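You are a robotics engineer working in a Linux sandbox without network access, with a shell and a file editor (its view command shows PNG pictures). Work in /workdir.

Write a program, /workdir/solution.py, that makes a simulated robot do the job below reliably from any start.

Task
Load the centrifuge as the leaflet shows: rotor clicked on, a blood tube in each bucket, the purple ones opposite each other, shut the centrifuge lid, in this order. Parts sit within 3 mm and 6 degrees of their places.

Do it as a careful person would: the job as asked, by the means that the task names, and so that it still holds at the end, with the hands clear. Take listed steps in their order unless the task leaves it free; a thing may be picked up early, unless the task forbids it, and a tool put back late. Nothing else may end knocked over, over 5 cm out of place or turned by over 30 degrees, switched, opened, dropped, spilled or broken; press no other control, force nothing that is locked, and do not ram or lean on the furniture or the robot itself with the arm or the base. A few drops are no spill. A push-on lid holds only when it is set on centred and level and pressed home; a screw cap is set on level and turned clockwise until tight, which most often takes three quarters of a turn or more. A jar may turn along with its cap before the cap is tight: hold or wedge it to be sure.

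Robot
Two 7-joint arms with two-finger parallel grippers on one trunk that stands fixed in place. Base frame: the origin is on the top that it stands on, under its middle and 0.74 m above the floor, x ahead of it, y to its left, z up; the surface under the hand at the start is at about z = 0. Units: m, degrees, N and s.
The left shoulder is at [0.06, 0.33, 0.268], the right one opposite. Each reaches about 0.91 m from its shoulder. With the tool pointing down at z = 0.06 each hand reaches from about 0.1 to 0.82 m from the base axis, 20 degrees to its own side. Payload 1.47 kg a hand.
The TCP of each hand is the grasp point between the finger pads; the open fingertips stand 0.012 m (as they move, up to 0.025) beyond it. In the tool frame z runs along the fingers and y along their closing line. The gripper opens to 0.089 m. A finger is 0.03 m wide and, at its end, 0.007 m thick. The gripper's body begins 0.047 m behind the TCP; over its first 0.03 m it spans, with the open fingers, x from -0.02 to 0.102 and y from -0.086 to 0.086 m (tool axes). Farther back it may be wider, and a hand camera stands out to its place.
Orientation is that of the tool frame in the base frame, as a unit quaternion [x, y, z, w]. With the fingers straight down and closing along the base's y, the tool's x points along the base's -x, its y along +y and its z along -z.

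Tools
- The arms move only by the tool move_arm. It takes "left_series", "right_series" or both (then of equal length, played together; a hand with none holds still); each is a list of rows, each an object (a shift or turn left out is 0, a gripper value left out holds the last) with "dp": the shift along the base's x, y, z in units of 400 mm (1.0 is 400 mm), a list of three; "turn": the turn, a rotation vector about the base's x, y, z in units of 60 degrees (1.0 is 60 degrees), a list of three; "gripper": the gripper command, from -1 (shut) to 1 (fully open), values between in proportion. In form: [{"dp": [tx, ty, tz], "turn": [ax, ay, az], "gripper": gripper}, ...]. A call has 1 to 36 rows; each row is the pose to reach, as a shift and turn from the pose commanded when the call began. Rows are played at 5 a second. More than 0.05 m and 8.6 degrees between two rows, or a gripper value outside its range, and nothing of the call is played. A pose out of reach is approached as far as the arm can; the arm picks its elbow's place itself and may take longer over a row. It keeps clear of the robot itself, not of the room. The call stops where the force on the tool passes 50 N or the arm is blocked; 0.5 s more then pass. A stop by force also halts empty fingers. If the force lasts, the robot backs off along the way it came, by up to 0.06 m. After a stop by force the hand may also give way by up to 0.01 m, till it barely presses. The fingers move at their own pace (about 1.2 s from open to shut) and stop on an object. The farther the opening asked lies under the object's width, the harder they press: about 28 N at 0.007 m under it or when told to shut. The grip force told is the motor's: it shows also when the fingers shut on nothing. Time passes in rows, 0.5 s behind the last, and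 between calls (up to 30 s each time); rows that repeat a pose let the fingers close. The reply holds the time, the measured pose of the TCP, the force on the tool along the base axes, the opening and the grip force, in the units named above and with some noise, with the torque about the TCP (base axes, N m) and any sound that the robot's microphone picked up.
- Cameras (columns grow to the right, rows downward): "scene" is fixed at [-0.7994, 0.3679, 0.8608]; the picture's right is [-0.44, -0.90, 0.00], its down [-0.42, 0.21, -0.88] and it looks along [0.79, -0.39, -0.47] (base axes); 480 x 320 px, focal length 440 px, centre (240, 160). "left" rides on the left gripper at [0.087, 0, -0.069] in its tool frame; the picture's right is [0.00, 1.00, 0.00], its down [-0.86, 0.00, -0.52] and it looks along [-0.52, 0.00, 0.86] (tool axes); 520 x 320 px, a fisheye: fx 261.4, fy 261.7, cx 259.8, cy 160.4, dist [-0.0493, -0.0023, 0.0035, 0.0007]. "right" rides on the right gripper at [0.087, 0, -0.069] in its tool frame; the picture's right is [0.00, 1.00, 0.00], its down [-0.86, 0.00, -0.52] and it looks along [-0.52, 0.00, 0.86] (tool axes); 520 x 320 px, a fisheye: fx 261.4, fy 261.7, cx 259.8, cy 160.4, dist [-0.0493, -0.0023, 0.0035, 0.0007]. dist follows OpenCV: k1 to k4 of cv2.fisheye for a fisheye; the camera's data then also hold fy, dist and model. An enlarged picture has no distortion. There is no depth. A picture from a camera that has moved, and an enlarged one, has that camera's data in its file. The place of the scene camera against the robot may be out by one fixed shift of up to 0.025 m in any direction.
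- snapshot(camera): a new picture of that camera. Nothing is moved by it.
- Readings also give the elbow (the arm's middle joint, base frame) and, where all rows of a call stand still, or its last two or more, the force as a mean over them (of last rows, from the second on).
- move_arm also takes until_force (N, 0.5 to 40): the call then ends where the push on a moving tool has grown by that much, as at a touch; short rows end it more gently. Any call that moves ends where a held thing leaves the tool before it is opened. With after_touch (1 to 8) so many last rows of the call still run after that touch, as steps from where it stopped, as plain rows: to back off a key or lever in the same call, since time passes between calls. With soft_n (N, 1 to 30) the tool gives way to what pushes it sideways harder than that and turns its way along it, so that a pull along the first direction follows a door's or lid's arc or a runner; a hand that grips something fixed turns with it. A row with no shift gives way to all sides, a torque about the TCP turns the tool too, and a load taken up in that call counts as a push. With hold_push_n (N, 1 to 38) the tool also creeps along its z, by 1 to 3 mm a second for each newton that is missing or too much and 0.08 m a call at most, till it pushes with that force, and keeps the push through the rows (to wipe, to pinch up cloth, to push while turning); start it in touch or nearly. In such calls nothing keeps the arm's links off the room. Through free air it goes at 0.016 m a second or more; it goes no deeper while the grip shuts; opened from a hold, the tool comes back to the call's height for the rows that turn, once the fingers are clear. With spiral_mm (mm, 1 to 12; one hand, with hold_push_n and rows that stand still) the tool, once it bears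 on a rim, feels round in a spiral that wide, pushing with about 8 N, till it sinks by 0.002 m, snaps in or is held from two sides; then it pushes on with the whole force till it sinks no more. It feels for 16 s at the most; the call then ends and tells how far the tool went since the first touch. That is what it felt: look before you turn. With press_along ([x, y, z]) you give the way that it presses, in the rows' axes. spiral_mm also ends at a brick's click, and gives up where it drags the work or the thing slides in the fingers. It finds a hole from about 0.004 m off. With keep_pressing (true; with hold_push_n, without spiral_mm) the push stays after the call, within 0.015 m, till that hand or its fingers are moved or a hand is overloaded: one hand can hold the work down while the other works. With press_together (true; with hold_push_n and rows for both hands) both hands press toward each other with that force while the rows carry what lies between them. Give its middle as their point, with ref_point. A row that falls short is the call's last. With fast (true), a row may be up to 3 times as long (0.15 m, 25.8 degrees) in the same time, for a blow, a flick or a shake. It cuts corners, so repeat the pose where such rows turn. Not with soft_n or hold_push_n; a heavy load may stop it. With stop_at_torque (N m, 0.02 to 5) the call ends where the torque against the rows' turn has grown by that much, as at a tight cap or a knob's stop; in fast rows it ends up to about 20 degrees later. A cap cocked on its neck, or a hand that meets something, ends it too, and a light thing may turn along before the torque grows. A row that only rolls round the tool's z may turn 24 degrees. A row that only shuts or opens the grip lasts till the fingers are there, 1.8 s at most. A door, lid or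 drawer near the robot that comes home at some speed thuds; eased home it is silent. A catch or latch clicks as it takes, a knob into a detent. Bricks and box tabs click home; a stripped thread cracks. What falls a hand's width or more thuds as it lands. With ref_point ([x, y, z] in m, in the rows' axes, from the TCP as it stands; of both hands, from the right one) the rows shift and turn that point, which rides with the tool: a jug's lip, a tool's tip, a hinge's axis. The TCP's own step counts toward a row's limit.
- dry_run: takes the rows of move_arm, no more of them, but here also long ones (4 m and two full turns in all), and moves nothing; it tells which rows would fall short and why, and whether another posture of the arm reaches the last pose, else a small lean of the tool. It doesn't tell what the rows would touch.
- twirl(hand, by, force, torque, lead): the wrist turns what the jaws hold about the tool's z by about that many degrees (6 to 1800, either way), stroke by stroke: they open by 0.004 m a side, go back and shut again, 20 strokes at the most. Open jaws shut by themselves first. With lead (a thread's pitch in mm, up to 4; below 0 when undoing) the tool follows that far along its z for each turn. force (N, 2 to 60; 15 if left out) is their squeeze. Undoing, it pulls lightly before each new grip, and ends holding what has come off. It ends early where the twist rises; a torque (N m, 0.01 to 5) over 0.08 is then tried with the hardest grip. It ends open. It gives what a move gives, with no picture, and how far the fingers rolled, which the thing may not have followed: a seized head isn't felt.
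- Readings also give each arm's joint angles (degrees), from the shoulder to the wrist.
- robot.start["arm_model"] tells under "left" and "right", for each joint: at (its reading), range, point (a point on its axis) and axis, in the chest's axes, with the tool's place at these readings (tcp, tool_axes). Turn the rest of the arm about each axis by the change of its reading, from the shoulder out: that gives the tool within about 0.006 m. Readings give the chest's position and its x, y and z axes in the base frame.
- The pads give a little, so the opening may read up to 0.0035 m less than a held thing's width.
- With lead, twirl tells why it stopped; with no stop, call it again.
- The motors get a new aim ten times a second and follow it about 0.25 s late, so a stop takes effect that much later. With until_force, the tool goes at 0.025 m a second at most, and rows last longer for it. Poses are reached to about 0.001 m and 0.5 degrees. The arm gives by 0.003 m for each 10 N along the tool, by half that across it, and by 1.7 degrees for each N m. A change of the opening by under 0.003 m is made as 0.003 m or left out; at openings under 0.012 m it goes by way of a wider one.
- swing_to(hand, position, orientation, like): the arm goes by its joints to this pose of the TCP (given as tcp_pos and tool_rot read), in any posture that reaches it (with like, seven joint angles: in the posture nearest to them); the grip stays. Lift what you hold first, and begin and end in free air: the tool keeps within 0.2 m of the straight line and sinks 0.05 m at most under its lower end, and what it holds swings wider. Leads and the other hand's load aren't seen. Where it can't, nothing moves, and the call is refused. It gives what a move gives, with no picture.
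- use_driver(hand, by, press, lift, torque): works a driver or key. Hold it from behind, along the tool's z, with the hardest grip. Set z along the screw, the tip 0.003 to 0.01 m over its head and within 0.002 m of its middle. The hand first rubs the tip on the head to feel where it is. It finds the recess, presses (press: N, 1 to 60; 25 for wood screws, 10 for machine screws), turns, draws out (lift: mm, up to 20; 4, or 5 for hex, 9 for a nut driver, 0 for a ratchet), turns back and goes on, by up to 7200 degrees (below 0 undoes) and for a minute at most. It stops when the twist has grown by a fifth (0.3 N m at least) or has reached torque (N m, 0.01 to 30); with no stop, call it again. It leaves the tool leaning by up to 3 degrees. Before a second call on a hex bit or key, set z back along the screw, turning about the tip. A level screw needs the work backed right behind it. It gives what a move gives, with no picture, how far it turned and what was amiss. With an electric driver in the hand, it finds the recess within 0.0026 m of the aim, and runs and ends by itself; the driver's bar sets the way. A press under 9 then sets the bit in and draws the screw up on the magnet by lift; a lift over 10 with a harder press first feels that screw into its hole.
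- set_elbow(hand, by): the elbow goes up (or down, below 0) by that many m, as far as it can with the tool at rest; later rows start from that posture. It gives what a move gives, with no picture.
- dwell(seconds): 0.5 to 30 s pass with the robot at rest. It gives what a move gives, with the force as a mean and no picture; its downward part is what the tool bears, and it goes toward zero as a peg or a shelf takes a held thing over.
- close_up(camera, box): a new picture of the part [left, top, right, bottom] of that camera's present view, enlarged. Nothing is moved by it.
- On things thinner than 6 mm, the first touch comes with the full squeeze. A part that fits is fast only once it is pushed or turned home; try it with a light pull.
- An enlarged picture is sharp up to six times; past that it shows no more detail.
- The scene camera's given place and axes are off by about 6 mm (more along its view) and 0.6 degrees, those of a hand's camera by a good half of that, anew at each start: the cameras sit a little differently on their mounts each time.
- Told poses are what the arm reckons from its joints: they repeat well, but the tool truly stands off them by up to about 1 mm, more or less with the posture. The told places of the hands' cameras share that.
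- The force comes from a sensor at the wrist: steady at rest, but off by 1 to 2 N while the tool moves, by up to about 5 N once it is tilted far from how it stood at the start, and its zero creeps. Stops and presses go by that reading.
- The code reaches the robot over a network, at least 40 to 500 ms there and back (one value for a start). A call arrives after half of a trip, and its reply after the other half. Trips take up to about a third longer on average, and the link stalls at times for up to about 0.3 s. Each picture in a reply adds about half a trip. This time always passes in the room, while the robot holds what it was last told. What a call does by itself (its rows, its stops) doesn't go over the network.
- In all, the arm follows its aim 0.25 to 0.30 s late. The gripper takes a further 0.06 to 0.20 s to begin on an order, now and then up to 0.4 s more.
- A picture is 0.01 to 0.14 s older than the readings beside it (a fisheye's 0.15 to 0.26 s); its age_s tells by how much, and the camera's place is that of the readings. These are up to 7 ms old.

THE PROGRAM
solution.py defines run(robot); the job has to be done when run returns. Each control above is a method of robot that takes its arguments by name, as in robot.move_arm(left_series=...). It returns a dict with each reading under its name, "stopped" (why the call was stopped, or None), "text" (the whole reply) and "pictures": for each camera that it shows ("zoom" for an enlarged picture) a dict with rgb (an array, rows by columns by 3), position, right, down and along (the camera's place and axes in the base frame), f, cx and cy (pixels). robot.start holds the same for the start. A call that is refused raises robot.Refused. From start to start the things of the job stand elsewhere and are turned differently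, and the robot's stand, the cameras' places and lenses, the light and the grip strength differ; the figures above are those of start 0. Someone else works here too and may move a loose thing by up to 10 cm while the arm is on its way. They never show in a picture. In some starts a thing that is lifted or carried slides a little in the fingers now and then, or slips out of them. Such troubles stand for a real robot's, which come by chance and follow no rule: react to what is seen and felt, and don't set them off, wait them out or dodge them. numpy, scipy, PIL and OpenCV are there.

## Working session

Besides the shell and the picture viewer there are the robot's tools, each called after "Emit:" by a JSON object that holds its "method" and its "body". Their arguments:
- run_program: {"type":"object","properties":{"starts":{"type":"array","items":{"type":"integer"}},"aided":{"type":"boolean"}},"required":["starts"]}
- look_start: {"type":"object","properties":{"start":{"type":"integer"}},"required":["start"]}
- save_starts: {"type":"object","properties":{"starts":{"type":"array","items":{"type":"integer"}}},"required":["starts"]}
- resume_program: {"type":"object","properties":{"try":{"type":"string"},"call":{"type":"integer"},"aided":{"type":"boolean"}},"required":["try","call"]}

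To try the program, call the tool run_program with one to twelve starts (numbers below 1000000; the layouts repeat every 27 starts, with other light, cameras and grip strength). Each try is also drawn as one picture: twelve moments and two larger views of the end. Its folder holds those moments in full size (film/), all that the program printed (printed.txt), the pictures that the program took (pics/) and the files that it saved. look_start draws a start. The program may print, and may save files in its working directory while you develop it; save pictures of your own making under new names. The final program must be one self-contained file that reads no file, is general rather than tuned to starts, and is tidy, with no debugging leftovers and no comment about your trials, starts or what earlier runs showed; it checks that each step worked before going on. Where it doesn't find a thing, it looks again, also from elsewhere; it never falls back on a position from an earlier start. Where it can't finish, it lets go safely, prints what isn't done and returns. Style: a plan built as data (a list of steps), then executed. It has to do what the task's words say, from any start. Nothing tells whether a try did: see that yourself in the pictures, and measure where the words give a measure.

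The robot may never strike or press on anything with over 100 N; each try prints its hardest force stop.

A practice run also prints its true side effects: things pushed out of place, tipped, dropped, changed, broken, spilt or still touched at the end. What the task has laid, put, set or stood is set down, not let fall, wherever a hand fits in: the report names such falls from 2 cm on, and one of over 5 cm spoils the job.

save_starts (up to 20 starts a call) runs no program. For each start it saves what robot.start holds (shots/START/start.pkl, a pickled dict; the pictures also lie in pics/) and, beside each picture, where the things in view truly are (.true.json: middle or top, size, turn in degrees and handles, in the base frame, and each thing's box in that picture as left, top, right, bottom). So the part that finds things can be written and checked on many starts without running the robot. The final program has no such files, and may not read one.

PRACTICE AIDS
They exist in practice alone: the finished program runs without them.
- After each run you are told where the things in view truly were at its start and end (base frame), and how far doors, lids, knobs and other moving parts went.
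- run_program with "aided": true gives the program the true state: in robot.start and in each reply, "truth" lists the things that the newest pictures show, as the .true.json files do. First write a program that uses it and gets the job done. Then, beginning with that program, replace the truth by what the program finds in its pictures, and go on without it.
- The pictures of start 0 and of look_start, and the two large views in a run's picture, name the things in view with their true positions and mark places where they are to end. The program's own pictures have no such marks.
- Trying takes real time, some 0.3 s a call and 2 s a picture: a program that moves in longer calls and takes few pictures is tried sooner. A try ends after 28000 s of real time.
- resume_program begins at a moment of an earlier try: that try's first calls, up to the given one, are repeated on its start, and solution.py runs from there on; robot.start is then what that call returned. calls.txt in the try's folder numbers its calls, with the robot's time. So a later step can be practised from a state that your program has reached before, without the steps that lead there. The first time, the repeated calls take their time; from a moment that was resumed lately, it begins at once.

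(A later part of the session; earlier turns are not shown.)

```bash
cd /workdir; wc -l dev/src/*.py; cat dev/src/1_base.py dev/src/2_arm.py
```

```text
  151 dev/src/1_base.py
  236 dev/src/2_arm.py
  379 dev/src/3_see.py
   97 dev/src/4_hand.py
  107 dev/src/5_bench.py
  143 dev/src/6_ways.py
  450 dev/src/7_job.py
 1563 total
"""Load the centrifuge: rotor, six buckets, six blood tubes (purple opposite purple), lid.

Lengths are in metres. The hand cameras find everything; a small model of the arms and of
the bench picks the postures and the ways between them. The plan is at the end of the file.
"""
import heapq
from dataclasses import dataclass, replace
from functools import cached_property

import cv2
import numpy as np
from scipy import ndimage
from scipy.optimize import least_squares
from scipy.spatial.distance import cdist
from scipy.spatial.transform import Rotation, Slerp

X, Y, UP = np.eye(3)

# ---------------------------------------------------------------- sizes of the parts
# The centrifuge's frame lies on the bench under the spindle: x along the hinge, y toward it.
RIM_Z, RIM_RADIUS, BOWL_FLOOR_Z = 0.120, 0.105, 0.036
HOUSING_SIDE, HOUSING_FRONT, HOUSING_BACK = 0.119, -0.143, 0.125
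CONE = ((0.080, 0.020), (0.036, 0.030))          # height and radius of its top and foot
HINGE = np.array([0.0, 0.118, 0.128])
LID_OPEN, LID_RADIUS = 100.0, 0.113
TAB_REACH, TAB_WIDTH, TAB_TOP_Z = 0.243, 0.055, 0.136
RING_PITCH, RING_OUTER, RING_INNER, RING_DEPTH = 0.048, 0.0155, 0.011, 0.036
ROTOR_RADIUS = RING_PITCH + RING_OUTER
WALL_BEHIND, WALL_BESIDE = 0.43, 0.81            # the arms stay on this side of the walls


@dataclass(frozen=True)
class Kind:
    """A sort of part. Depths count down from the middle of its top."""
    name: str
    tint: str            # the picture channel in which it stands out
    outline: tuple       # (depth, radius) pairs of each convex piece that has this tint
    length: float
    width: float         # where it is gripped
    grip_depth: float    # how far down the fingertips may reach
    rest_z: float        # height of its top where it waits
    seat_z: float        # height of its top in the centrifuge
    entry_z: float       # height at which its foot meets its seat


def tube_kind(colour):
    cap = (((0.0, 0.0072), (0.001, 0.008), (0.019, 0.008)),)
    return Kind(f"{colour} tube", colour, cap, 0.083, 0.016, 0.017, 0.089, 0.149, 0.118)


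ROTOR = Kind("rotor", "blue", (((0.0, 0.0125), (0.0015, 0.014), (0.025, 0.014)),),
             0.056, 0.028, 0.022, 0.056, 0.136, 0.100)
BUCKET = Kind("bucket", "dark", (((0.0, 0.0135), (0.018, 0.0135)),
                                 ((0.018, 0.0105), (0.060, 0.0105), (0.064, 0.008))),
              0.064, 0.027, 0.016, 0.064, 0.118, 0.100)
TUBES = RED, PURPLE = tube_kind("red"), tube_kind("purple")
STOCK = {ROTOR: 1, BUCKET: 6, RED: 4, PURPLE: 2}


@dataclass(eq=False)
class Part:
    """A part's pose: the middle of its top, and axes whose z runs from its foot to its top."""
    kind: Kind
    top: np.ndarray
    axes: np.ndarray
    score: float = 0.0       # how clearly it was seen
    doubt: float = 0.0       # how far off its place may be

    def at(self, depth):
        return self.top - depth * self.axes[:, 2]

    def carried(self, shift, turn):
        return replace(self, top=shift + turn @ self.top, axes=turn @ self.axes)

    @property
    def upright(self):
        return self.axes[2, 2] > 0.9


class Trouble(Exception):
    """A move or a step did not work out."""


# ---------------------------------------------------------------- geometry
def unit(v):
    return v / (np.linalg.norm(v, axis=-1, keepdims=True) + 1e-12)


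def about(axis, degrees):
    return Rotation.from_rotvec(np.radians(degrees) * np.asarray(axis)).as_matrix()


def heading(v):
    return float(np.degrees(np.arctan2(v[1], v[0])))


def compass(degrees):
    a = np.radians(degrees)
    return np.stack([np.cos(a), np.sin(a), np.zeros_like(a)], -1)


def wrap(angle, period=360.0):
    return (angle + period / 2) % period - period / 2


def level(point, z):
    return np.array([point[0], point[1], z])


def apart(a, b):
    return float(np.hypot(a[0] - b[0], a[1] - b[1]))


def tool_down(yaw, lean=0.0):
    """Fingers down, camera on the side given by yaw; a positive lean lifts the camera."""
    return about(UP, yaw) @ np.diag([1.0, -1.0, -1.0]) @ about(Y, lean)


def fingertip(gap):
    """How far the fingertips stand beyond the TCP at this opening."""
    return float(np.interp(gap, [0.0, 0.03, 0.055, 0.089], [0.025, 0.0235, 0.0205, 0.012]))


def prism(centre, half, corner=0.0, axes=np.eye(3), hole=-1.0):
    """An obstacle: a box with round upright corners, perhaps with a round hole through it."""
    return np.r_[centre, half, corner, hole, np.asarray(axes).ravel()]


def rod(a, b, radius):
    a, b = np.asarray(a, float), np.asarray(b, float)
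    axes = Rotation.align_vectors([unit(b - a)], [UP])[0].as_matrix()
    return prism((a + b) / 2, (radius, radius, np.linalg.norm(b - a) / 2), radius, axes)


def distance_to(prisms, points):
    """Signed distance from each point to the nearest of the prisms."""
    prisms = np.asarray(prisms, np.float32)
    axes = prisms[:, 8:].reshape(-1, 3, 3)
    flat = points.reshape(-1, 3).astype(np.float32)
    x, y, z = (flat @ axes[:, :, i].T - (prisms[:, :3] * axes[:, :, i]).sum(1) for i in range(3))
    corner = prisms[:, 6]
    dx, dy = np.abs(x) - prisms[:, 3] + corner, np.abs(y) - prisms[:, 4] + corner

    def join(a, b):
        outside = np.sqrt(np.maximum(a, 0) ** 2 + np.maximum(b, 0) ** 2)
        return outside + np.minimum(np.maximum(a, b), 0)

    side = np.maximum(join(dx, dy) - corner, prisms[:, 7] - np.sqrt(x * x + y * y))
    return join(side, np.abs(z) - prisms[:, 5]).min(1).reshape(points.shape[:-1])


# ---------------------------------------------------------------- model of the robot
CAMERA_PLACE = np.array([0.087, 0.0, -0.0695])
CAMERA_AXES = np.array([[0.0, -0.8559, -0.5171], [1.0, 0.0, 0.0], [0.0, -0.5171, 0.8559]])
SHYNESS = 1.55           # the arms keep apart as if they were so much thicker
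MAST = [rod((0, 0, 0), (0, 0, 0.09), 0.045), prism((-0.01, 0, 0.095), (0.085, 0.03, 0.012)),
        rod((-0.066, 0, 0.085), (-0.066, 0, 0.13), 0.036),
        rod((-0.005, 0, 0.1), (-0.19, 0, 0.75), 0.022), prism((-0.17, 0, 0.85), (0.07, 0.07, 0.11))]


def link_balls(side):
    """Balls (link, x, y, z, radius) that cover the stretched arm, measured from its shoulder."""
    limbs = [(0, (0, 0, -0.24), (0, 0, -0.12), 0.05, 4), (1, (0, 0, -0.08), (0, 0, 0), 0.05, 3),
             (2, (0, -0.088, -0.005), (0, -0.088, 0.125), 0.05, 4),
             (2, (0, -0.04, 0.125), (0, 0, 0.15), 0.05, 2),
             (3, (0, 0, 0.2), (0.0525, 0, 0.293), 0.048, 3),
             (3, (0.0525, -0.035, 0.293), (0.0525, 0.04, 0.293), 0.046, 2),
             (4, (0.0525, 0.082, 0.293), (-0.025, 0.082, 0.395), 0.048, 4),
             (4, (-0.025, 0.03, 0.4), (-0.025, 0, 0.47), 0.047, 3),
             (5, (-0.025, 0.031, 0.515), (-0.025, 0.062, 0.555), 0.038, 2),
             (5, (-0.025, 0.062, 0.595), (-0.025, 0.062, 0.6355), 0.04, 2),
             (6, (-0.025, 0, 0.6355), (-0.101, 0, 0.6355), 0.046, 3),
             (6, (-0.101, 0, 0.675), (-0.101, 0, 0.715), 0.042, 2)]
    balls = np.array([(link, *p, r) for link, a, b, r, n in limbs for p in np.linspace(a, b, n)])
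    return balls * [1, 1, 1 if side == "left" else -1, 1, 1]


def hand_balls(gap, load):
    """Balls (x, y, z, radius, precision) that cover the hand and its load, in the tool's frame.

    What is placed precisely may pass closer: on a straight move its clearance counts that much more.
    """
    tip = fingertip(gap)
    balls = [(0.058, 0, -0.105, 0.018, 2)]
    for s in (-1, 1):
        balls += [(0.091, s * 0.007, -0.079, 0.022, 2)]
        balls += [(x, s * (gap / 2 + 0.003), tip - 0.005, 0.005, 4) for x in (-0.011, 0, 0.011)]
        balls += [(x, s * (gap / 2 + 0.005), tip - 0.02, 0.008, 4) for x in (-0.008, 0.008)]
        balls += [(0, s * (gap / 2 + 0.007), tip - 0.042, 0.016, 3),
                  (0, s * (gap / 4 + 0.044), -0.045, 0.02, 2),
                  (0, s * 0.014, -0.068, 0.024, 2), (0, s * 0.042, -0.072, 0.024, 2),
                  (0, s * 0.022, -0.103, 0.035, 2), (0, s * 0.01, -0.138, 0.04, 1.5)]
    if load is not None:
        radius = load.kind.width / 2
        depths = np.linspace(radius, load.kind.length - radius, 3)
        balls += [(*load.at(d), radius + 0.002, 4) for d in depths]
        if load.kind is ROTOR:
            rings = ring_centres(load) - 0.006 * load.axes[:, 2]
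            balls += [(*c, RING_OUTER + 0.002, 4) for c in rings]
    return np.array(balls)


def ring_centres(rotor):
    return rotor.at(RING_DEPTH) + RING_PITCH * compass(60.0 * np.arange(6)) @ rotor.axes.T


class Linkage:
    """Forward and inverse kinematics of one arm, for many postures at once (radians)."""

    def __init__(self, start, side):
        model = start["arm_model"][side]
        chest, chest_axes = np.array(start["chest position"]), np.array(start["chest axes"])
        points = np.array(model["point"] + [model["tcp"]]) @ chest_axes + chest
        axes = np.vstack([unit(np.array(model["axis"])), model["tool_axes"]]) @ chest_axes
        for i, angle in enumerate(model["at"]):
            back = about(axes[i], -angle)
            points[i + 1:] = (points[i + 1:] - points[i]) @ back.T + points[i]
            axes[i + 1:] = axes[i + 1:] @ back.T
        self.points, self.axes = points, axes[:7]
        self.tool_axes = Rotation.from_matrix(axes[7:].T).as_matrix()
        self.shoulder = points[0]
        self.limits = np.radians(np.array(model["range"]) + np.outer([6, 4, 6, 3, 6, 6, 8], [1, -1]))
        self.balls = link_balls(side)

    def frames(self, q):
        """Turn and shift of the foot and of each link against the stretched arm."""
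        turns, shifts = [np.tile(np.eye(3), (len(q), 1, 1))], [np.zeros((len(q), 3))]
        for i in range(7):
            pivot = turns[-1] @ self.points[i] + shifts[-1]
            turns.append(turns[-1] @ Rotation.from_rotvec(q[:, i, None] * self.axes[i]).as_matrix())
            shifts.append(pivot - turns[-1] @ self.points[i])
        return np.stack(turns, 1), np.stack(shifts, 1)

    def tool(self, q):
        turns, shifts = self.frames(q)
        return turns[:, 7] @ self.points[7] + shifts[:, 7], turns[:, 7] @ self.tool_axes

    def upright(self, bearing, radius, z):
        """Elbow-up postures with the fingers straight down, or the nearest to them."""
        upper, fore = np.hypot(0.0525, 0.293), np.hypot(0.0775, 0.3425)
        out, high = radius - 0.076, z + 0.247 - self.shoulder[2]
        bend = np.arccos(np.clip((out ** 2 + high ** 2 - upper ** 2 - fore ** 2)
                                 / (2 * upper * fore), -0.92, 0.97))
        pitch = np.arctan2(out, high) - np.arctan2(fore * np.sin(bend), upper + fore * np.cos(bend))
        q = np.zeros((len(bend), 7))
        q[:, 0] = bearing * self.axes[0, 2]
        q[:, 1] = pitch - np.arctan2(0.0525, 0.293)
        q[:, 3] = bend + np.arctan2(0.0525, 0.293) + np.arctan2(0.0775, 0.3425)
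        q[:, 5] = np.pi - q[:, 1] - q[:, 3]
        return q

    def solve(self, places, turns, swivel=0.0, seed=None):
        """Postures for these tool poses with the third joint at swivel, and which ones hold."""
        if seed is None:
            wrist = places - 0.247 * turns[:, :, 2] - self.shoulder
            q = self.upright(np.arctan2(wrist[:, 1], wrist[:, 0]), np.hypot(wrist[:, 0], wrist[:, 1]),
                             wrist[:, 2] + self.shoulder[2] - 0.247)
            rest = self.tool(q)[1].transpose(0, 2, 1) @ turns
            roll = np.arctan2(rest[:, 1, 0] - rest[:, 0, 1], rest[:, 0, 0] + rest[:, 1, 1])
            q[:, 6], q[:, 2] = roll * self.axes[6, 2], swivel
        else:
            q = np.array(np.broadcast_to(seed, (len(places), 7)))
        free, busy = [0, 1, 3, 4, 5, 6], np.arange(len(q))
        for _ in range(30):
            turn, shift = self.frames(q[busy])
            tcp = turn[:, 7] @ self.points[7] + shift[:, 7]
            twist = turns[busy] @ (turn[:, 7] @ self.tool_axes).transpose(0, 2, 1)
            miss = np.c_[places[busy] - tcp, 0.3 * Rotation.from_matrix(twist).as_rotvec()]
            axes = np.einsum("nijk,ik->nij", turn[:, :7], self.axes)
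            pivots = np.einsum("nijk,ik->nij", turn[:, :7], self.points[:7]) + shift[:, :7]
            slope = np.concatenate([np.cross(axes, tcp[:, None] - pivots), 0.3 * axes], 2)[:, free]
            normal = slope @ slope.transpose(0, 2, 1) + 1e-4 * np.eye(6)
            step = np.linalg.solve(normal, slope @ miss[..., None])[..., 0]
            q[np.ix_(busy, free)] += step / np.maximum(1, np.abs(step).max(1, keepdims=True) / 0.4)
            busy = busy[np.abs(miss).max(1) > 3e-4]
            if not len(busy):
                break
        if seed is None:
            q[:, [0, 6]] = wrap(q[:, [0, 6]], 2 * np.pi)
        holds = self.within_limits(q) & (q[:, 3] > np.radians(38))
        holds[busy] = False
        return q, holds

    def within_limits(self, q):
        return ((q > self.limits[:, 0]) & (q < self.limits[:, 1])).all(1)

    def body(self, q, gap, load=None):
        """Centres (posture, ball, xyz), radii, precisions and link numbers of the covering balls."""
        hand = hand_balls(gap, load)
        links = np.r_[self.balls[:, 0], np.full(len(hand), 7)].astype(int)
        stretched = np.vstack([self.balls[:, 1:4] + self.shoulder,
                               hand[:, :3] @ self.tool_axes.T + self.points[7]])
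        turns, shifts = self.frames(q)
        centres = np.einsum("nbij,bj->nbi", turns[:, links], stretched) + shifts[:, links]
        precisions = np.r_[np.ones(len(self.balls)), hand[:, 4]]
        return centres, np.r_[self.balls[:, 4], hand[:, 3]], precisions, links


class Space:
    """The free room for one arm, given obstacles, the other arm's balls and the hand's state."""

    def __init__(self, linkage, prisms, other, gap, load=None, precise=False):
        self.linkage, self.prisms, self.other = linkage, np.array(prisms), other
        self.gap, self.load, self.precise = gap, load, precise

    def clearances(self, q):
        """For each posture: the room that the links have, and the room that the hand has."""
        centres, radii, precisions, links = self.linkage.body(np.atleast_2d(q), self.gap, self.load)
        room = (distance_to(self.prisms, centres) - radii) * (precisions if self.precise else 1)
        to_other = (cdist(centres.reshape(-1, 3), self.other[:, :3]) - self.other[:, 3]).min(1)
        room = np.minimum(room, to_other.reshape(room.shape) - SHYNESS * radii)
        arm = room[:, (links >= 2) & (links < 7)].min(1)
        for far, near in ((links >= 5, links <= 2), (links == 7, (links >= 3) & (links <= 5))):
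            a, b = centres[:, far], centres[:, near]
            squares = (a * a).sum(2)[:, :, None] + (b * b).sum(2)[:, None] - 2 * a @ b.transpose(0, 2, 1)
            gaps = np.sqrt(np.maximum(squares, 0)) - radii[far, None] - radii[near]
            arm = np.minimum(arm, gaps.min((1, 2)) - 0.008)
        return np.c_[arm, room[:, links == 7].min(1)]

    def clearance(self, q):
        return self.clearances(q).min(1)

    def passable(self, a, b, margins):
        """Whether the joints can go straight from a to b with the given margins at the ends."""
        count = int(np.abs((b - a) * [0.7, 0.7, 0.3, 0.5, 0.2, 0.3, 0.12]).sum() / 0.015) + 3
        share = np.linspace(0, 1, count)
        from_ends = 0.002 * np.arange(count)
        need = np.minimum(np.minimum(margins[0] + from_ends, margins[1] + from_ends[::-1]), margins[2])
        q = a + share[:, None] * (b - a)
        return all((self.clearance(q[some]) >= need[some]).all() for some in (slice(1, None, 6), slice(None)))

    def stations(self, start, goal, scatter):
        """Postures to go by: over both ends, fingers down at several heights, and some at random."""
        linkage, ends = self.linkage, np.array([start, goal])
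        places, turns = linkage.tool(ends)
        found = []
        for rise in (0.05, 0.12, 0.22):
            q, holds = linkage.solve(places + rise * UP, turns, seed=ends)
            found += [np.r_[p[:6], roll] for p in q[holds] for roll in ends[:, 6]]
        bearings = np.linspace(start[0], goal[0], 3) * linkage.axes[0, 2]
        radii = [0.17, 0.26, 0.38, *np.hypot(*(places - linkage.shoulder)[:, :2].T)]
        grid = np.array([(b, r, z, roll) for b in bearings for r in radii
                         for z in (0.24, 0.33, 0.43, 0.54) for roll in ends[:, 6]])
        q = linkage.upright(*grid.T[:3])
        q[:, 6] = grid[:, 3]
        q = np.vstack([ends, np.reshape(found, (-1, 7)), q])
        chance = np.random.default_rng(scatter)
        pairs, share = chance.integers(min(len(q), 2 + 2 * len(found)), size=(2, scatter)), chance.random((scatter, 1))
        strays = share * q[pairs[0]] + (1 - share) * q[pairs[1]]
        strays += chance.normal(0, [0.3, 0.25, 0.3, 0.35, 0.15, 0.25, 0.5], (scatter, 7))
        q = np.vstack([q[2:], strays])
        return q[linkage.within_limits(q) & (linkage.tool(q)[1][:, 2, 2] < -0.6)]

    def route(self, start, goal, barred=()):
        """The postures of a short free way to goal, or None. Barred postures are kept away from."""
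        at_ends = self.clearance(np.array([start, goal])) - 0.004
        for margin, scatter in ((0.035, 0), (0.025, 400), (0.012, 700)):
            stations = self.stations(start, goal, scatter)
            nodes = np.vstack([start, goal, stations[self.clearance(stations) > margin + 0.004]])
            margins = np.r_[at_ends, np.full(len(nodes) - 2, margin)]
            scaled = nodes * [1, 1.3, 0.7, 1, 0.5, 0.6, 0.35]
            cost = cdist(scaled, scaled) + 0.3
            came, queue, checks = {0: None}, [], 0
            for j in range(1, len(nodes)):
                heapq.heappush(queue, (cost[0, j] + (j != 1) * cost[j, 1], cost[0, j], 0, j))
            while queue and checks < 500 and 1 not in came:
                _, so_far, i, j = heapq.heappop(queue)
                if j in came:
                    continue
                checks += 1
                line = np.linspace(scaled[i], scaled[j], 25)
                if any(np.linalg.norm(line - b * [1, 1.3, 0.7, 1, 0.5, 0.6, 0.35], axis=1).min() < 0.1
                       for b in barred):
                    continue
                if self.passable(nodes[i], nodes[j], (margins[i], margins[j], margin)):
                    came[j] = i
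                    for k in set(range(1, len(nodes))) - set(came):
                        total = so_far + cost[j, k]
                        heapq.heappush(queue, (total + 1.5 * (k != 1) * cost[k, 1], total, j, k))
            if 1 in came:
                way = [1]
                while came[way[-1]]:
                    way.append(came[way[-1]])
                return nodes[way[::-1]]
        return None
```

```bash
cd /workdir; cat dev/src/3_see.py
```

```text
# ---------------------------------------------------------------- pictures
class View:
    """A picture of a hand's camera, with that camera's corrections for mount and colour."""

    def __init__(self, picture, fix=np.zeros(6), white=np.ones(3)):
        self.picture, self.white, self.channels = picture, white, {}
        told_axes = np.column_stack([picture[k] for k in ("right", "down", "along")])
        self.place = picture["position"] + told_axes @ fix[:3]
        self.axes = told_axes @ Rotation.from_rotvec(fix[3:]).as_matrix()
        self.tool_turn = Rotation.from_matrix(told_axes @ CAMERA_AXES.T).as_matrix()
        self.tool_place = picture["position"] - self.tool_turn @ CAMERA_PLACE
        self.focal = np.array([picture["f"], picture.get("fy", picture["f"])])
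        self.centre = np.array([picture["cx"], picture["cy"]])
        self.bend = picture["dist"] if picture.get("model") == "fisheye" else None
        self.size = np.array(picture["rgb"].shape[1::-1])

    def stretch(self, angle):
        return 1 + sum(k * angle ** (2 * i + 2) for i, k in enumerate(self.bend))

    def project(self, points):
        local = (points - self.place) @ self.axes
        if self.bend is None:
            return self.centre + self.focal * local[..., :2] / np.maximum(local[..., 2:], 1e-4)
        off = np.linalg.norm(local[..., :2], axis=-1, keepdims=True) + 1e-12
        angle = np.minimum(np.arctan2(off, local[..., 2:]), 1.6)
        return self.centre + self.focal * local[..., :2] / off * angle * self.stretch(angle)

    def on_level(self, pixels, z):
        """Where the pixels' rays meet the height z; far away for rays that do not sink."""
        flat = (pixels - self.centre) / self.focal
        if self.bend is not None:
            angle = bent = np.linalg.norm(flat, axis=-1, keepdims=True) + 1e-12
            for _ in range(6):
                angle = bent / self.stretch(angle)
            flat = flat / bent * np.tan(np.minimum(angle, 1.5))
        rays = np.concatenate([flat, np.ones_like(flat[..., :1])], -1) @ self.axes.T
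        return self.place + rays * (z - self.place[2]) / np.minimum(rays[..., 2:], -1e-3)

    def shows(self, pixels):
        inside = ((pixels > 2) & (pixels < self.size - 2)).all(-1)
        if self.bend is not None:
            inside &= np.linalg.norm((pixels - self.centre) / self.focal, axis=-1) < 0.95
        return inside

    def pixel_size(self, point):
        """The length that one pixel covers at this point."""
        local = (point - self.place) @ self.axes
        return (local[2] if self.bend is None else np.linalg.norm(local)) / self.focal[0]

    @cached_property
    def colours(self):
        return cv2.GaussianBlur(self.picture["rgb"].astype(np.float32), (0, 0), 0.7) / self.white

    def channel(self, tint):
        """An image that is high where the picture has this tint."""
        if tint not in self.channels:
            r, g, b = np.moveaxis(self.colours, -1, 0)
            make = {"light": lambda: np.log(r + g + b + 30), "dark": lambda: -np.log(r + g + b + 30),
                    "red": lambda: np.clip((r - g - np.maximum(0.6 * (g - b), b - g)) / (0.4 * r + 8), 0, 1),
                    "purple": lambda: np.clip((np.minimum(r, b) - g) / (0.2 * np.minimum(r, b) + 5), 0, 1),
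                    "blue": lambda: np.clip((b - np.maximum(1.25 * r, g)) / (0.35 * b + 8), 0, 1)}
            self.channels[tint] = make[tint]().astype(np.float32)
        return self.channels[tint]

    def sample(self, tint, pixels):
        where = [pixels[..., 1] - 0.5, pixels[..., 0] - 0.5]
        return ndimage.map_coordinates(self.channel(tint), where, order=1, mode="nearest")

    def value(self, tint, points):
        return self.sample(tint, self.project(points))

    def find_edges(self, tint, points, normals, reach, either_way=False):
        """Where the tint falls off most along each normal: pixels, and which ones are real edges."""
        pixels = self.project(points)
        steps = np.arange(-reach - 1, reach + 1.01, 0.5)
        values = self.sample(tint, pixels[:, None] + steps[:, None] * normals[:, None])
        if tint in ("dark", "light"):
            sign = 1 if tint == "light" else -1
            linear = np.exp(sign * values)
            values = sign * linear / linear.mean(1, keepdims=True)
        fall = values[:, :-4] - values[:, 4:]
        fall = np.abs(fall) if either_way else fall
        best, rows = fall.argmax(1), np.arange(len(pixels))
        inner = np.clip(best, 1, fall.shape[1] - 2)
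        before, peak, after = (fall[rows, inner + k] for k in (-1, 0, 1))
        between = np.clip(0.5 * (before - after) / np.minimum(before - 2 * peak + after, -1e-6), -1, 1)
        found = pixels + (steps[inner + 2] + 0.5 * between)[:, None] * normals
        return found, (best == inner) & (peak > 0.05) & self.shows(pixels)


def circle_marks(view, centre, radius, axes=np.eye(3), count=48):
    """Points on a circle, and its outward normals in the picture."""
    out = compass(np.arange(count) * 360.0 / count) @ axes.T
    points = centre + radius * out
    pixels = view.project(points)
    along = np.roll(pixels, -1, 0) - np.roll(pixels, 1, 0)
    normals = unit(along[:, ::-1] * [1, -1])
    outward = ((view.project(points + 1e-4 * out) - pixels) * normals).sum(1)
    return points, normals * np.sign(outward)[:, None]


def outline_marks(view, part):
    """Points on the outline of a part as this view sees it, and the outward normals there."""
    ring = compass(np.arange(0, 360, 7.5)) @ part.axes.T
    pieces = []
    for piece in part.kind.outline:
        points = np.vstack([part.at(depth) + radius * ring for depth, radius in piece])
        pixels = view.project(points)
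        order = cv2.convexHull(pixels.astype(np.float32), returnPoints=False)[:, 0]
        points, pixels = points[order], pixels[order]
        sides = np.roll(pixels, -1, 0) - pixels
        normals = unit(sides[:, ::-1] * [1, -1])
        normals *= np.sign(((pixels - pixels.mean(0)) * normals).sum(1))[:, None]
        pieces.append((points, pixels, normals, np.linalg.norm(sides, axis=1)))
    spacing = max(1.5, 0.001 / view.pixel_size(part.top))
    marks, outward = [], []
    for piece in pieces:
        points, _, normals, lengths = piece
        ends = np.cumsum(lengths)
        run = np.arange(0, ends[-1], spacing)
        side = np.searchsorted(ends, run, "right")
        share = ((ends[side] - run) / lengths[side])[:, None]
        spots = share * points[side] + (1 - share) * np.roll(points, -1, 0)[side]
        free = np.ones(len(spots), bool)
        for _, corners, walls, _ in (other for other in pieces if other is not piece):
            beyond = view.project(spots) @ walls.T - (corners * walls).sum(1)
            free &= beyond.max(1) > spacing
        marks.append(spots[free])
        outward.append(normals[side][free])
    return np.vstack(marks), np.vstack(outward)


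def ring_marks(view, rotor):
    """The far half of each ring's outer edge, and the near half of the edge of its hole."""
    marks, outward = [], []
    for centre in ring_centres(rotor):
        for radius, sink, far in ((RING_OUTER, 0.0, True), (RING_INNER, 0.002, False)):
            middle = centre - sink * rotor.axes[:, 2]
            points, normals = circle_marks(view, middle, radius, rotor.axes, 24)
            facing = unit(points - middle) @ unit(middle - view.place)
            keep = facing > -0.08 if far else facing < 0.08
            marks.append(points[keep])
            outward.append(normals[keep])
    return np.vstack(marks), np.vstack(outward)


def behind_fingers(view, gap, points):
    """Which points the fingers hide or border on in this view."""
    hidden = np.zeros(len(points), bool)
    for side in (-1, 1):
        corners = np.array([(x, side * (gap / 2 + y), z) for x in (-0.016, 0.016)
                            for y in (-0.0012, 0.012) for z in (-0.035, fingertip(gap) + 0.001)])
        hull = cv2.convexHull(view.project(view.tool_place + corners @ view.tool_turn.T).astype(np.float32))
        hidden |= [cv2.pointPolygonTest(hull, tuple(map(float, p)), False) > 0 for p in view.project(points)]
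    return hidden


def fit_part(view, part, freedoms, gap, rings=True, reaches=(0.004, 0.002, 0.0012, 0.0008)):
    """Move a part until its edges lie on the picture's. Gives the part and the share that fits.

    Each freedom is (shift, turn, spread): a way the part may move, about its top, and how far.
    """
    shifts = np.array([f[0] * f[2] for f in freedoms])
    turns = np.array([f[1] * f[2] for f in freedoms])
    scale = view.pixel_size(part.top)

    def moved(amounts):
        turn = Rotation.from_rotvec(np.radians(amounts @ turns)).as_matrix()
        return replace(part, top=part.top + amounts @ shifts, axes=turn @ part.axes)

    amounts, share = np.zeros(len(freedoms)), 0.0
    for reach in reaches:
        now, batches, wanted = moved(amounts), [], 0
        sources = [(outline_marks, part.kind.tint)] + [(ring_marks, "light")] * (rings and part.kind is ROTOR)
        for marks, tint in sources:
            points, normals = marks(view, now)
            pixels, real = view.find_edges(tint, points, normals, max(2.0, reach / scale), tint == "light")
            seen = ~behind_fingers(view, gap, points)
            wanted += seen.sum()
            batches.append([a[real & seen] for a in ((points - now.top) @ now.axes, normals, pixels)])
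        local, normals, pixels = (np.vstack(b) for b in zip(*batches))
        if len(local) < 12:
            return part, 0.0
        noise = max(0.0002, 0.3 * scale, reach / 6)

        def misses(trial):
            there = moved(trial)
            off = ((view.project(there.top + local @ there.axes.T) - pixels) * normals).sum(1)
            return np.r_[off * scale / noise, 2 * trial]

        result = least_squares(misses, amounts, loss="cauchy", max_nfev=15)
        amounts = result.x
        share = (np.abs(result.fun[:len(local)]) * noise < max(0.0005, scale)).sum() / wanted
    return moved(amounts), float(share)


def fit_from_around(view, part, freedoms, gap, offsets, rings=True):
    """The best of the fits that begin with the part shifted by each of the offsets."""
    return max((fit_part(view, replace(part, top=part.top + offset), freedoms, gap, rings) for offset in offsets),
               key=lambda fit: fit[1])


def turn_rotor(view, rotor):
    """The rotor turned about its axis to where its rings show best."""
    def sharpness(trial):
        points, normals = ring_marks(view, trial)
        pixels, step = view.project(points), normals * max(1.5, 0.001 / view.pixel_size(rotor.top))
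        jump = np.abs(view.sample("light", pixels + step) - view.sample("light", pixels - step))
        return np.minimum(jump, 0.3)[view.shows(pixels)].sum()

    return max((replace(rotor, axes=rotor.axes @ about(UP, a)) for a in np.arange(-30, 30, 1.5)),
               key=sharpness)


def standing_scores(view, kind, tops):
    """How much a part of this kind standing with its top at each place stands out."""
    radius, depth = kind.width / 2, kind.outline[-1][-1][0]
    away = unit((tops - view.place) * [1, 1, 0])
    across = np.cross(UP, away)
    inner = [tops - share * depth * UP for share in (0.0, 0.25, 0.5, 0.8)]
    inner += [tops + 0.6 * radius * d for d in (away, across, -across)]
    clear = radius + np.maximum(0.004, 2.5 * np.linalg.norm(tops - view.place, axis=1) / view.focal[0])[:, None]
    outer = [tops + clear * (np.cos(a) * away + np.sin(a) * across) for a in np.radians([-90, -45, 0, 45, 90])]
    low = tops - 0.7 * depth * UP
    outer += [low + (clear + 0.002) * across, low - (clear + 0.002) * across]
    if kind in (BUCKET, ROTOR):
        outer.append(tops - depth * UP - (clear + 0.004) * away)
    pixels = view.project(np.stack(inner + outer, 1))
    values = view.sample(kind.tint, pixels)
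    inside, outside = np.sort(values[:, :len(inner)], 1), np.sort(values[:, len(inner):], 1)
    contrast = 0.5 * (inside[:, 0] + inside.mean(1) - outside[:, -2] - outside.mean(1))
    contrast = np.where(inside[:, 1] - outside[:, -2] > 0.4 * contrast, contrast, 0)
    return np.where(view.shows(pixels).all(1), contrast, 0)


def spot_standing(view, kind):
    """The parts of this kind that seem to stand on the bench or in the rack, best first."""
    image = view.channel(kind.tint)
    floor = np.median(image) + 0.25 if kind is BUCKET else 0.2
    pixels = np.argwhere(image > floor)[:, ::-1] + 0.5
    tops = view.on_level(pixels[view.shows(pixels)], kind.rest_z)
    tops = tops[np.linalg.norm(tops - view.place, axis=1) < 0.8]
    tops = tops[np.unique(np.round(tops[:, :2] / 0.0015), axis=0, return_index=True)[1]]
    scores = standing_scores(view, kind, tops)
    found = []
    while len(found) < 20 and len(scores) and scores.max() > 0.3:
        best = scores.argmax()
        doubt = 0.006 + 0.02 * float(np.linalg.norm(tops[best] - view.place))
        found.append(Part(kind, tops[best], np.eye(3), float(scores[best]), doubt))
        scores[np.linalg.norm(tops - tops[best], axis=1) < 1.1 * kind.width] = 0
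    return found


def spot_bowl(view):
    """The likeliest place of the bowl in a picture (white around a dark hollow), and its score."""
    cell, pad = 0.004, 32
    xs, ys = (view.place[i] + np.arange(-0.8, 0.8, cell) for i in (0, 1))
    grid = np.stack([*np.meshgrid(xs, ys, indexing="ij"), np.full((len(xs), len(ys)), RIM_Z)], -1)
    pixels = view.project(grid)
    light = np.where(view.shows(pixels), view.sample("light", pixels), np.nan)

    def shifted(offset):
        i, j = np.round(offset[:2] / cell).astype(int) + pad
        return light[i:i + len(xs) - 2 * pad, j:j + len(ys) - 2 * pad]

    rim = np.mean([np.nan_to_num(np.clip(shifted(0.114 * d) - shifted(0.097 * d), -0.4, 0.4))
                   for d in compass(np.arange(0, 360, 10.0))], 0)
    middles = grid[pad:-pad, pad:-pad]
    white = np.mean([np.nan_to_num(shifted(0.115 * d)) for d in compass(np.arange(0, 360, 45.0))], 0)
    cone = np.clip(white - view.value("light", middles - 0.055 * UP), 0, 1)
    scores = rim / 0.4 * (0.5 + 0.5 * cone)
    best = np.unravel_index(scores.argmax(), scores.shape)
    return level(middles[best], 0.0), float(scores[best])


def housing_marks():
    """Points on the straight edges of the housing's top and their outward directions."""
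    run = np.linspace(-0.08, 0.08, 17)
    marks = [((s * HOUSING_SIDE, t - 0.01, RIM_Z), (s, 0, 0)) for s in (-1, 1) for t in run]
    marks += [((t, HOUSING_FRONT, RIM_Z), (0, -1, 0)) for t in run]
    return np.array([m[0] for m in marks]), np.array([m[1] for m in marks], float)


def spot_heading(views, spindle):
    """The turn of the centrifuge: white at its front and corners, dark at the hinge, a blue tab."""
    points, outward = housing_marks()
    hinge = np.array([(x, HINGE[1], HINGE[2]) for x in (-0.03, 0, 0.03)])
    tab = HINGE + about(X, -LID_OPEN) @ [0, -TAB_REACH, 0]

    def score(degrees):
        turn, total = about(UP, degrees), 0.0
        for view in views:
            inside, outside = (spindle + (points + d * outward) @ turn.T for d in (-0.007, 0.007))
            drop = np.clip(view.value("light", inside) - view.value("light", outside), -0.3, 0.3)
            total += (drop * view.shows(view.project(inside))).mean()
            at_hinge, at_front = (view.value("light", spindle + (hinge * [1, s, 1]) @ turn.T) for s in (1, -1))
            total += 0.3 * np.clip(at_front - at_hinge, -0.6, 0.6).mean()
            total += 0.2 * min(0.5, view.value("blue", (spindle + turn @ tab)[None])[0])
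        return total

    return max(np.arange(-180.0, 180.0, 2.0), key=score)


def housing_white(views, spindle):
    """The colour that a camera gives the white top of the housing, at unit brightness."""
    rim = spindle + RIM_Z * UP + 0.113 * compass(np.arange(0, 360, 5.0))
    colours = []
    for view in views:
        pixels = view.project(rim)
        u, v = pixels[view.shows(pixels)].astype(int).T
        colours.append(view.colours[v, u])
    colours = np.vstack(colours)
    white = np.median(colours[colours.sum(1) >= np.median(colours.sum(1))], 0)
    return white / white.mean()


def spot_lid(view, bench):
    """The lid's angle by where its blue tab shows, or None."""
    side = bench.turn[:, 0]

    def score(angle):
        def blue(reaches, asides):
            points = np.array([bench.tab(angle, r) + a * side for r in reaches for a in asides])
            return (view.value("blue", points) * view.shows(view.project(points))).mean()
        return blue((0.234, 0.243, 0.252), (-0.02, 0, 0.02)) - 0.5 * blue((0.22, 0.266), (-0.015, 0.015))

    best = max(np.arange(-3.0, LID_OPEN + 5, 0.5), key=score)
    return float(best) if score(best) > 0.15 else None


def fit_centrifuge(pictures, spindle, degrees):
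    """Fit a camera's mount and the centrifuge's place to pictures of the empty bowl.

    Gives the mount's correction, the spindle, the centrifuge's turn and the share that fits.
    """
    sides, outward = housing_marks()
    spreads = np.r_[np.full(3, 0.004), np.full(3, np.radians(0.5)), 0.05, 0.05, 20.0]
    origin = np.r_[np.zeros(6), spindle[:2], degrees]
    painted = [View(p) for p in pictures]
    amounts, share = np.zeros(9), 0.0

    def state(trial):
        values = origin + trial * spreads
        return [View(p, values[:6]) for p in pictures], level(values[6:8], 0.0), about(UP, values[8])

    for reach in (0.014, 0.008, 0.004, 0.002, 0.0012, 0.0012):
        views, centre, turn = state(amounts)
        batches, wanted = [], 0
        for view, source in zip(views, painted):
            view.channels = source.channels
            groups = [circle_marks(view, centre + RIM_Z * UP, RIM_RADIUS, count=96)]
            for (z, radius), sign in zip(CONE, (1, -1)):
                points, normals = circle_marks(view, centre + z * UP, radius, count=64)
                keep = sign * unit((points - centre) * [1, 1, 0]) @ unit((centre - view.place) * [1, 1, 0]) > 0.45
                groups.append((points[keep], normals[keep]))
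            points = centre + sides @ turn.T
            normals = unit(view.project(points + 1e-3 * outward @ turn.T) - view.project(points))
            keep = ((points - view.place) * (outward @ turn.T)).sum(1) > 0.01
            groups.append((points[keep], -normals[keep]))
            points, normals = (np.vstack(g) for g in zip(*groups))
            scale = view.pixel_size(centre + RIM_Z * UP)
            pixels, real = view.find_edges("dark", points, normals, max(2.0, reach / scale))
            wanted += view.shows(view.project(points)).sum()
            batches.append((((points - centre) @ turn)[real], normals[real], pixels[real], scale))
        noise = max(0.00025, reach / 6)

        def misses(trial):
            views, centre, turn = state(trial)
            offs = [((view.project(centre + local @ turn.T) - pixels) * normals).sum(1) * scale / noise
                    for view, (local, normals, pixels, scale) in zip(views, batches)]
            return np.concatenate(offs + [2 * trial])

        result = least_squares(misses, amounts, loss="cauchy", max_nfev=15)
        amounts = result.x
        share = (np.abs(result.fun[:-9]) * noise < 0.0007).sum() / max(wanted, 1)
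    values = origin + amounts * spreads
    return values[:6], level(values[6:8], 0.0), float(values[8]), float(share)
```

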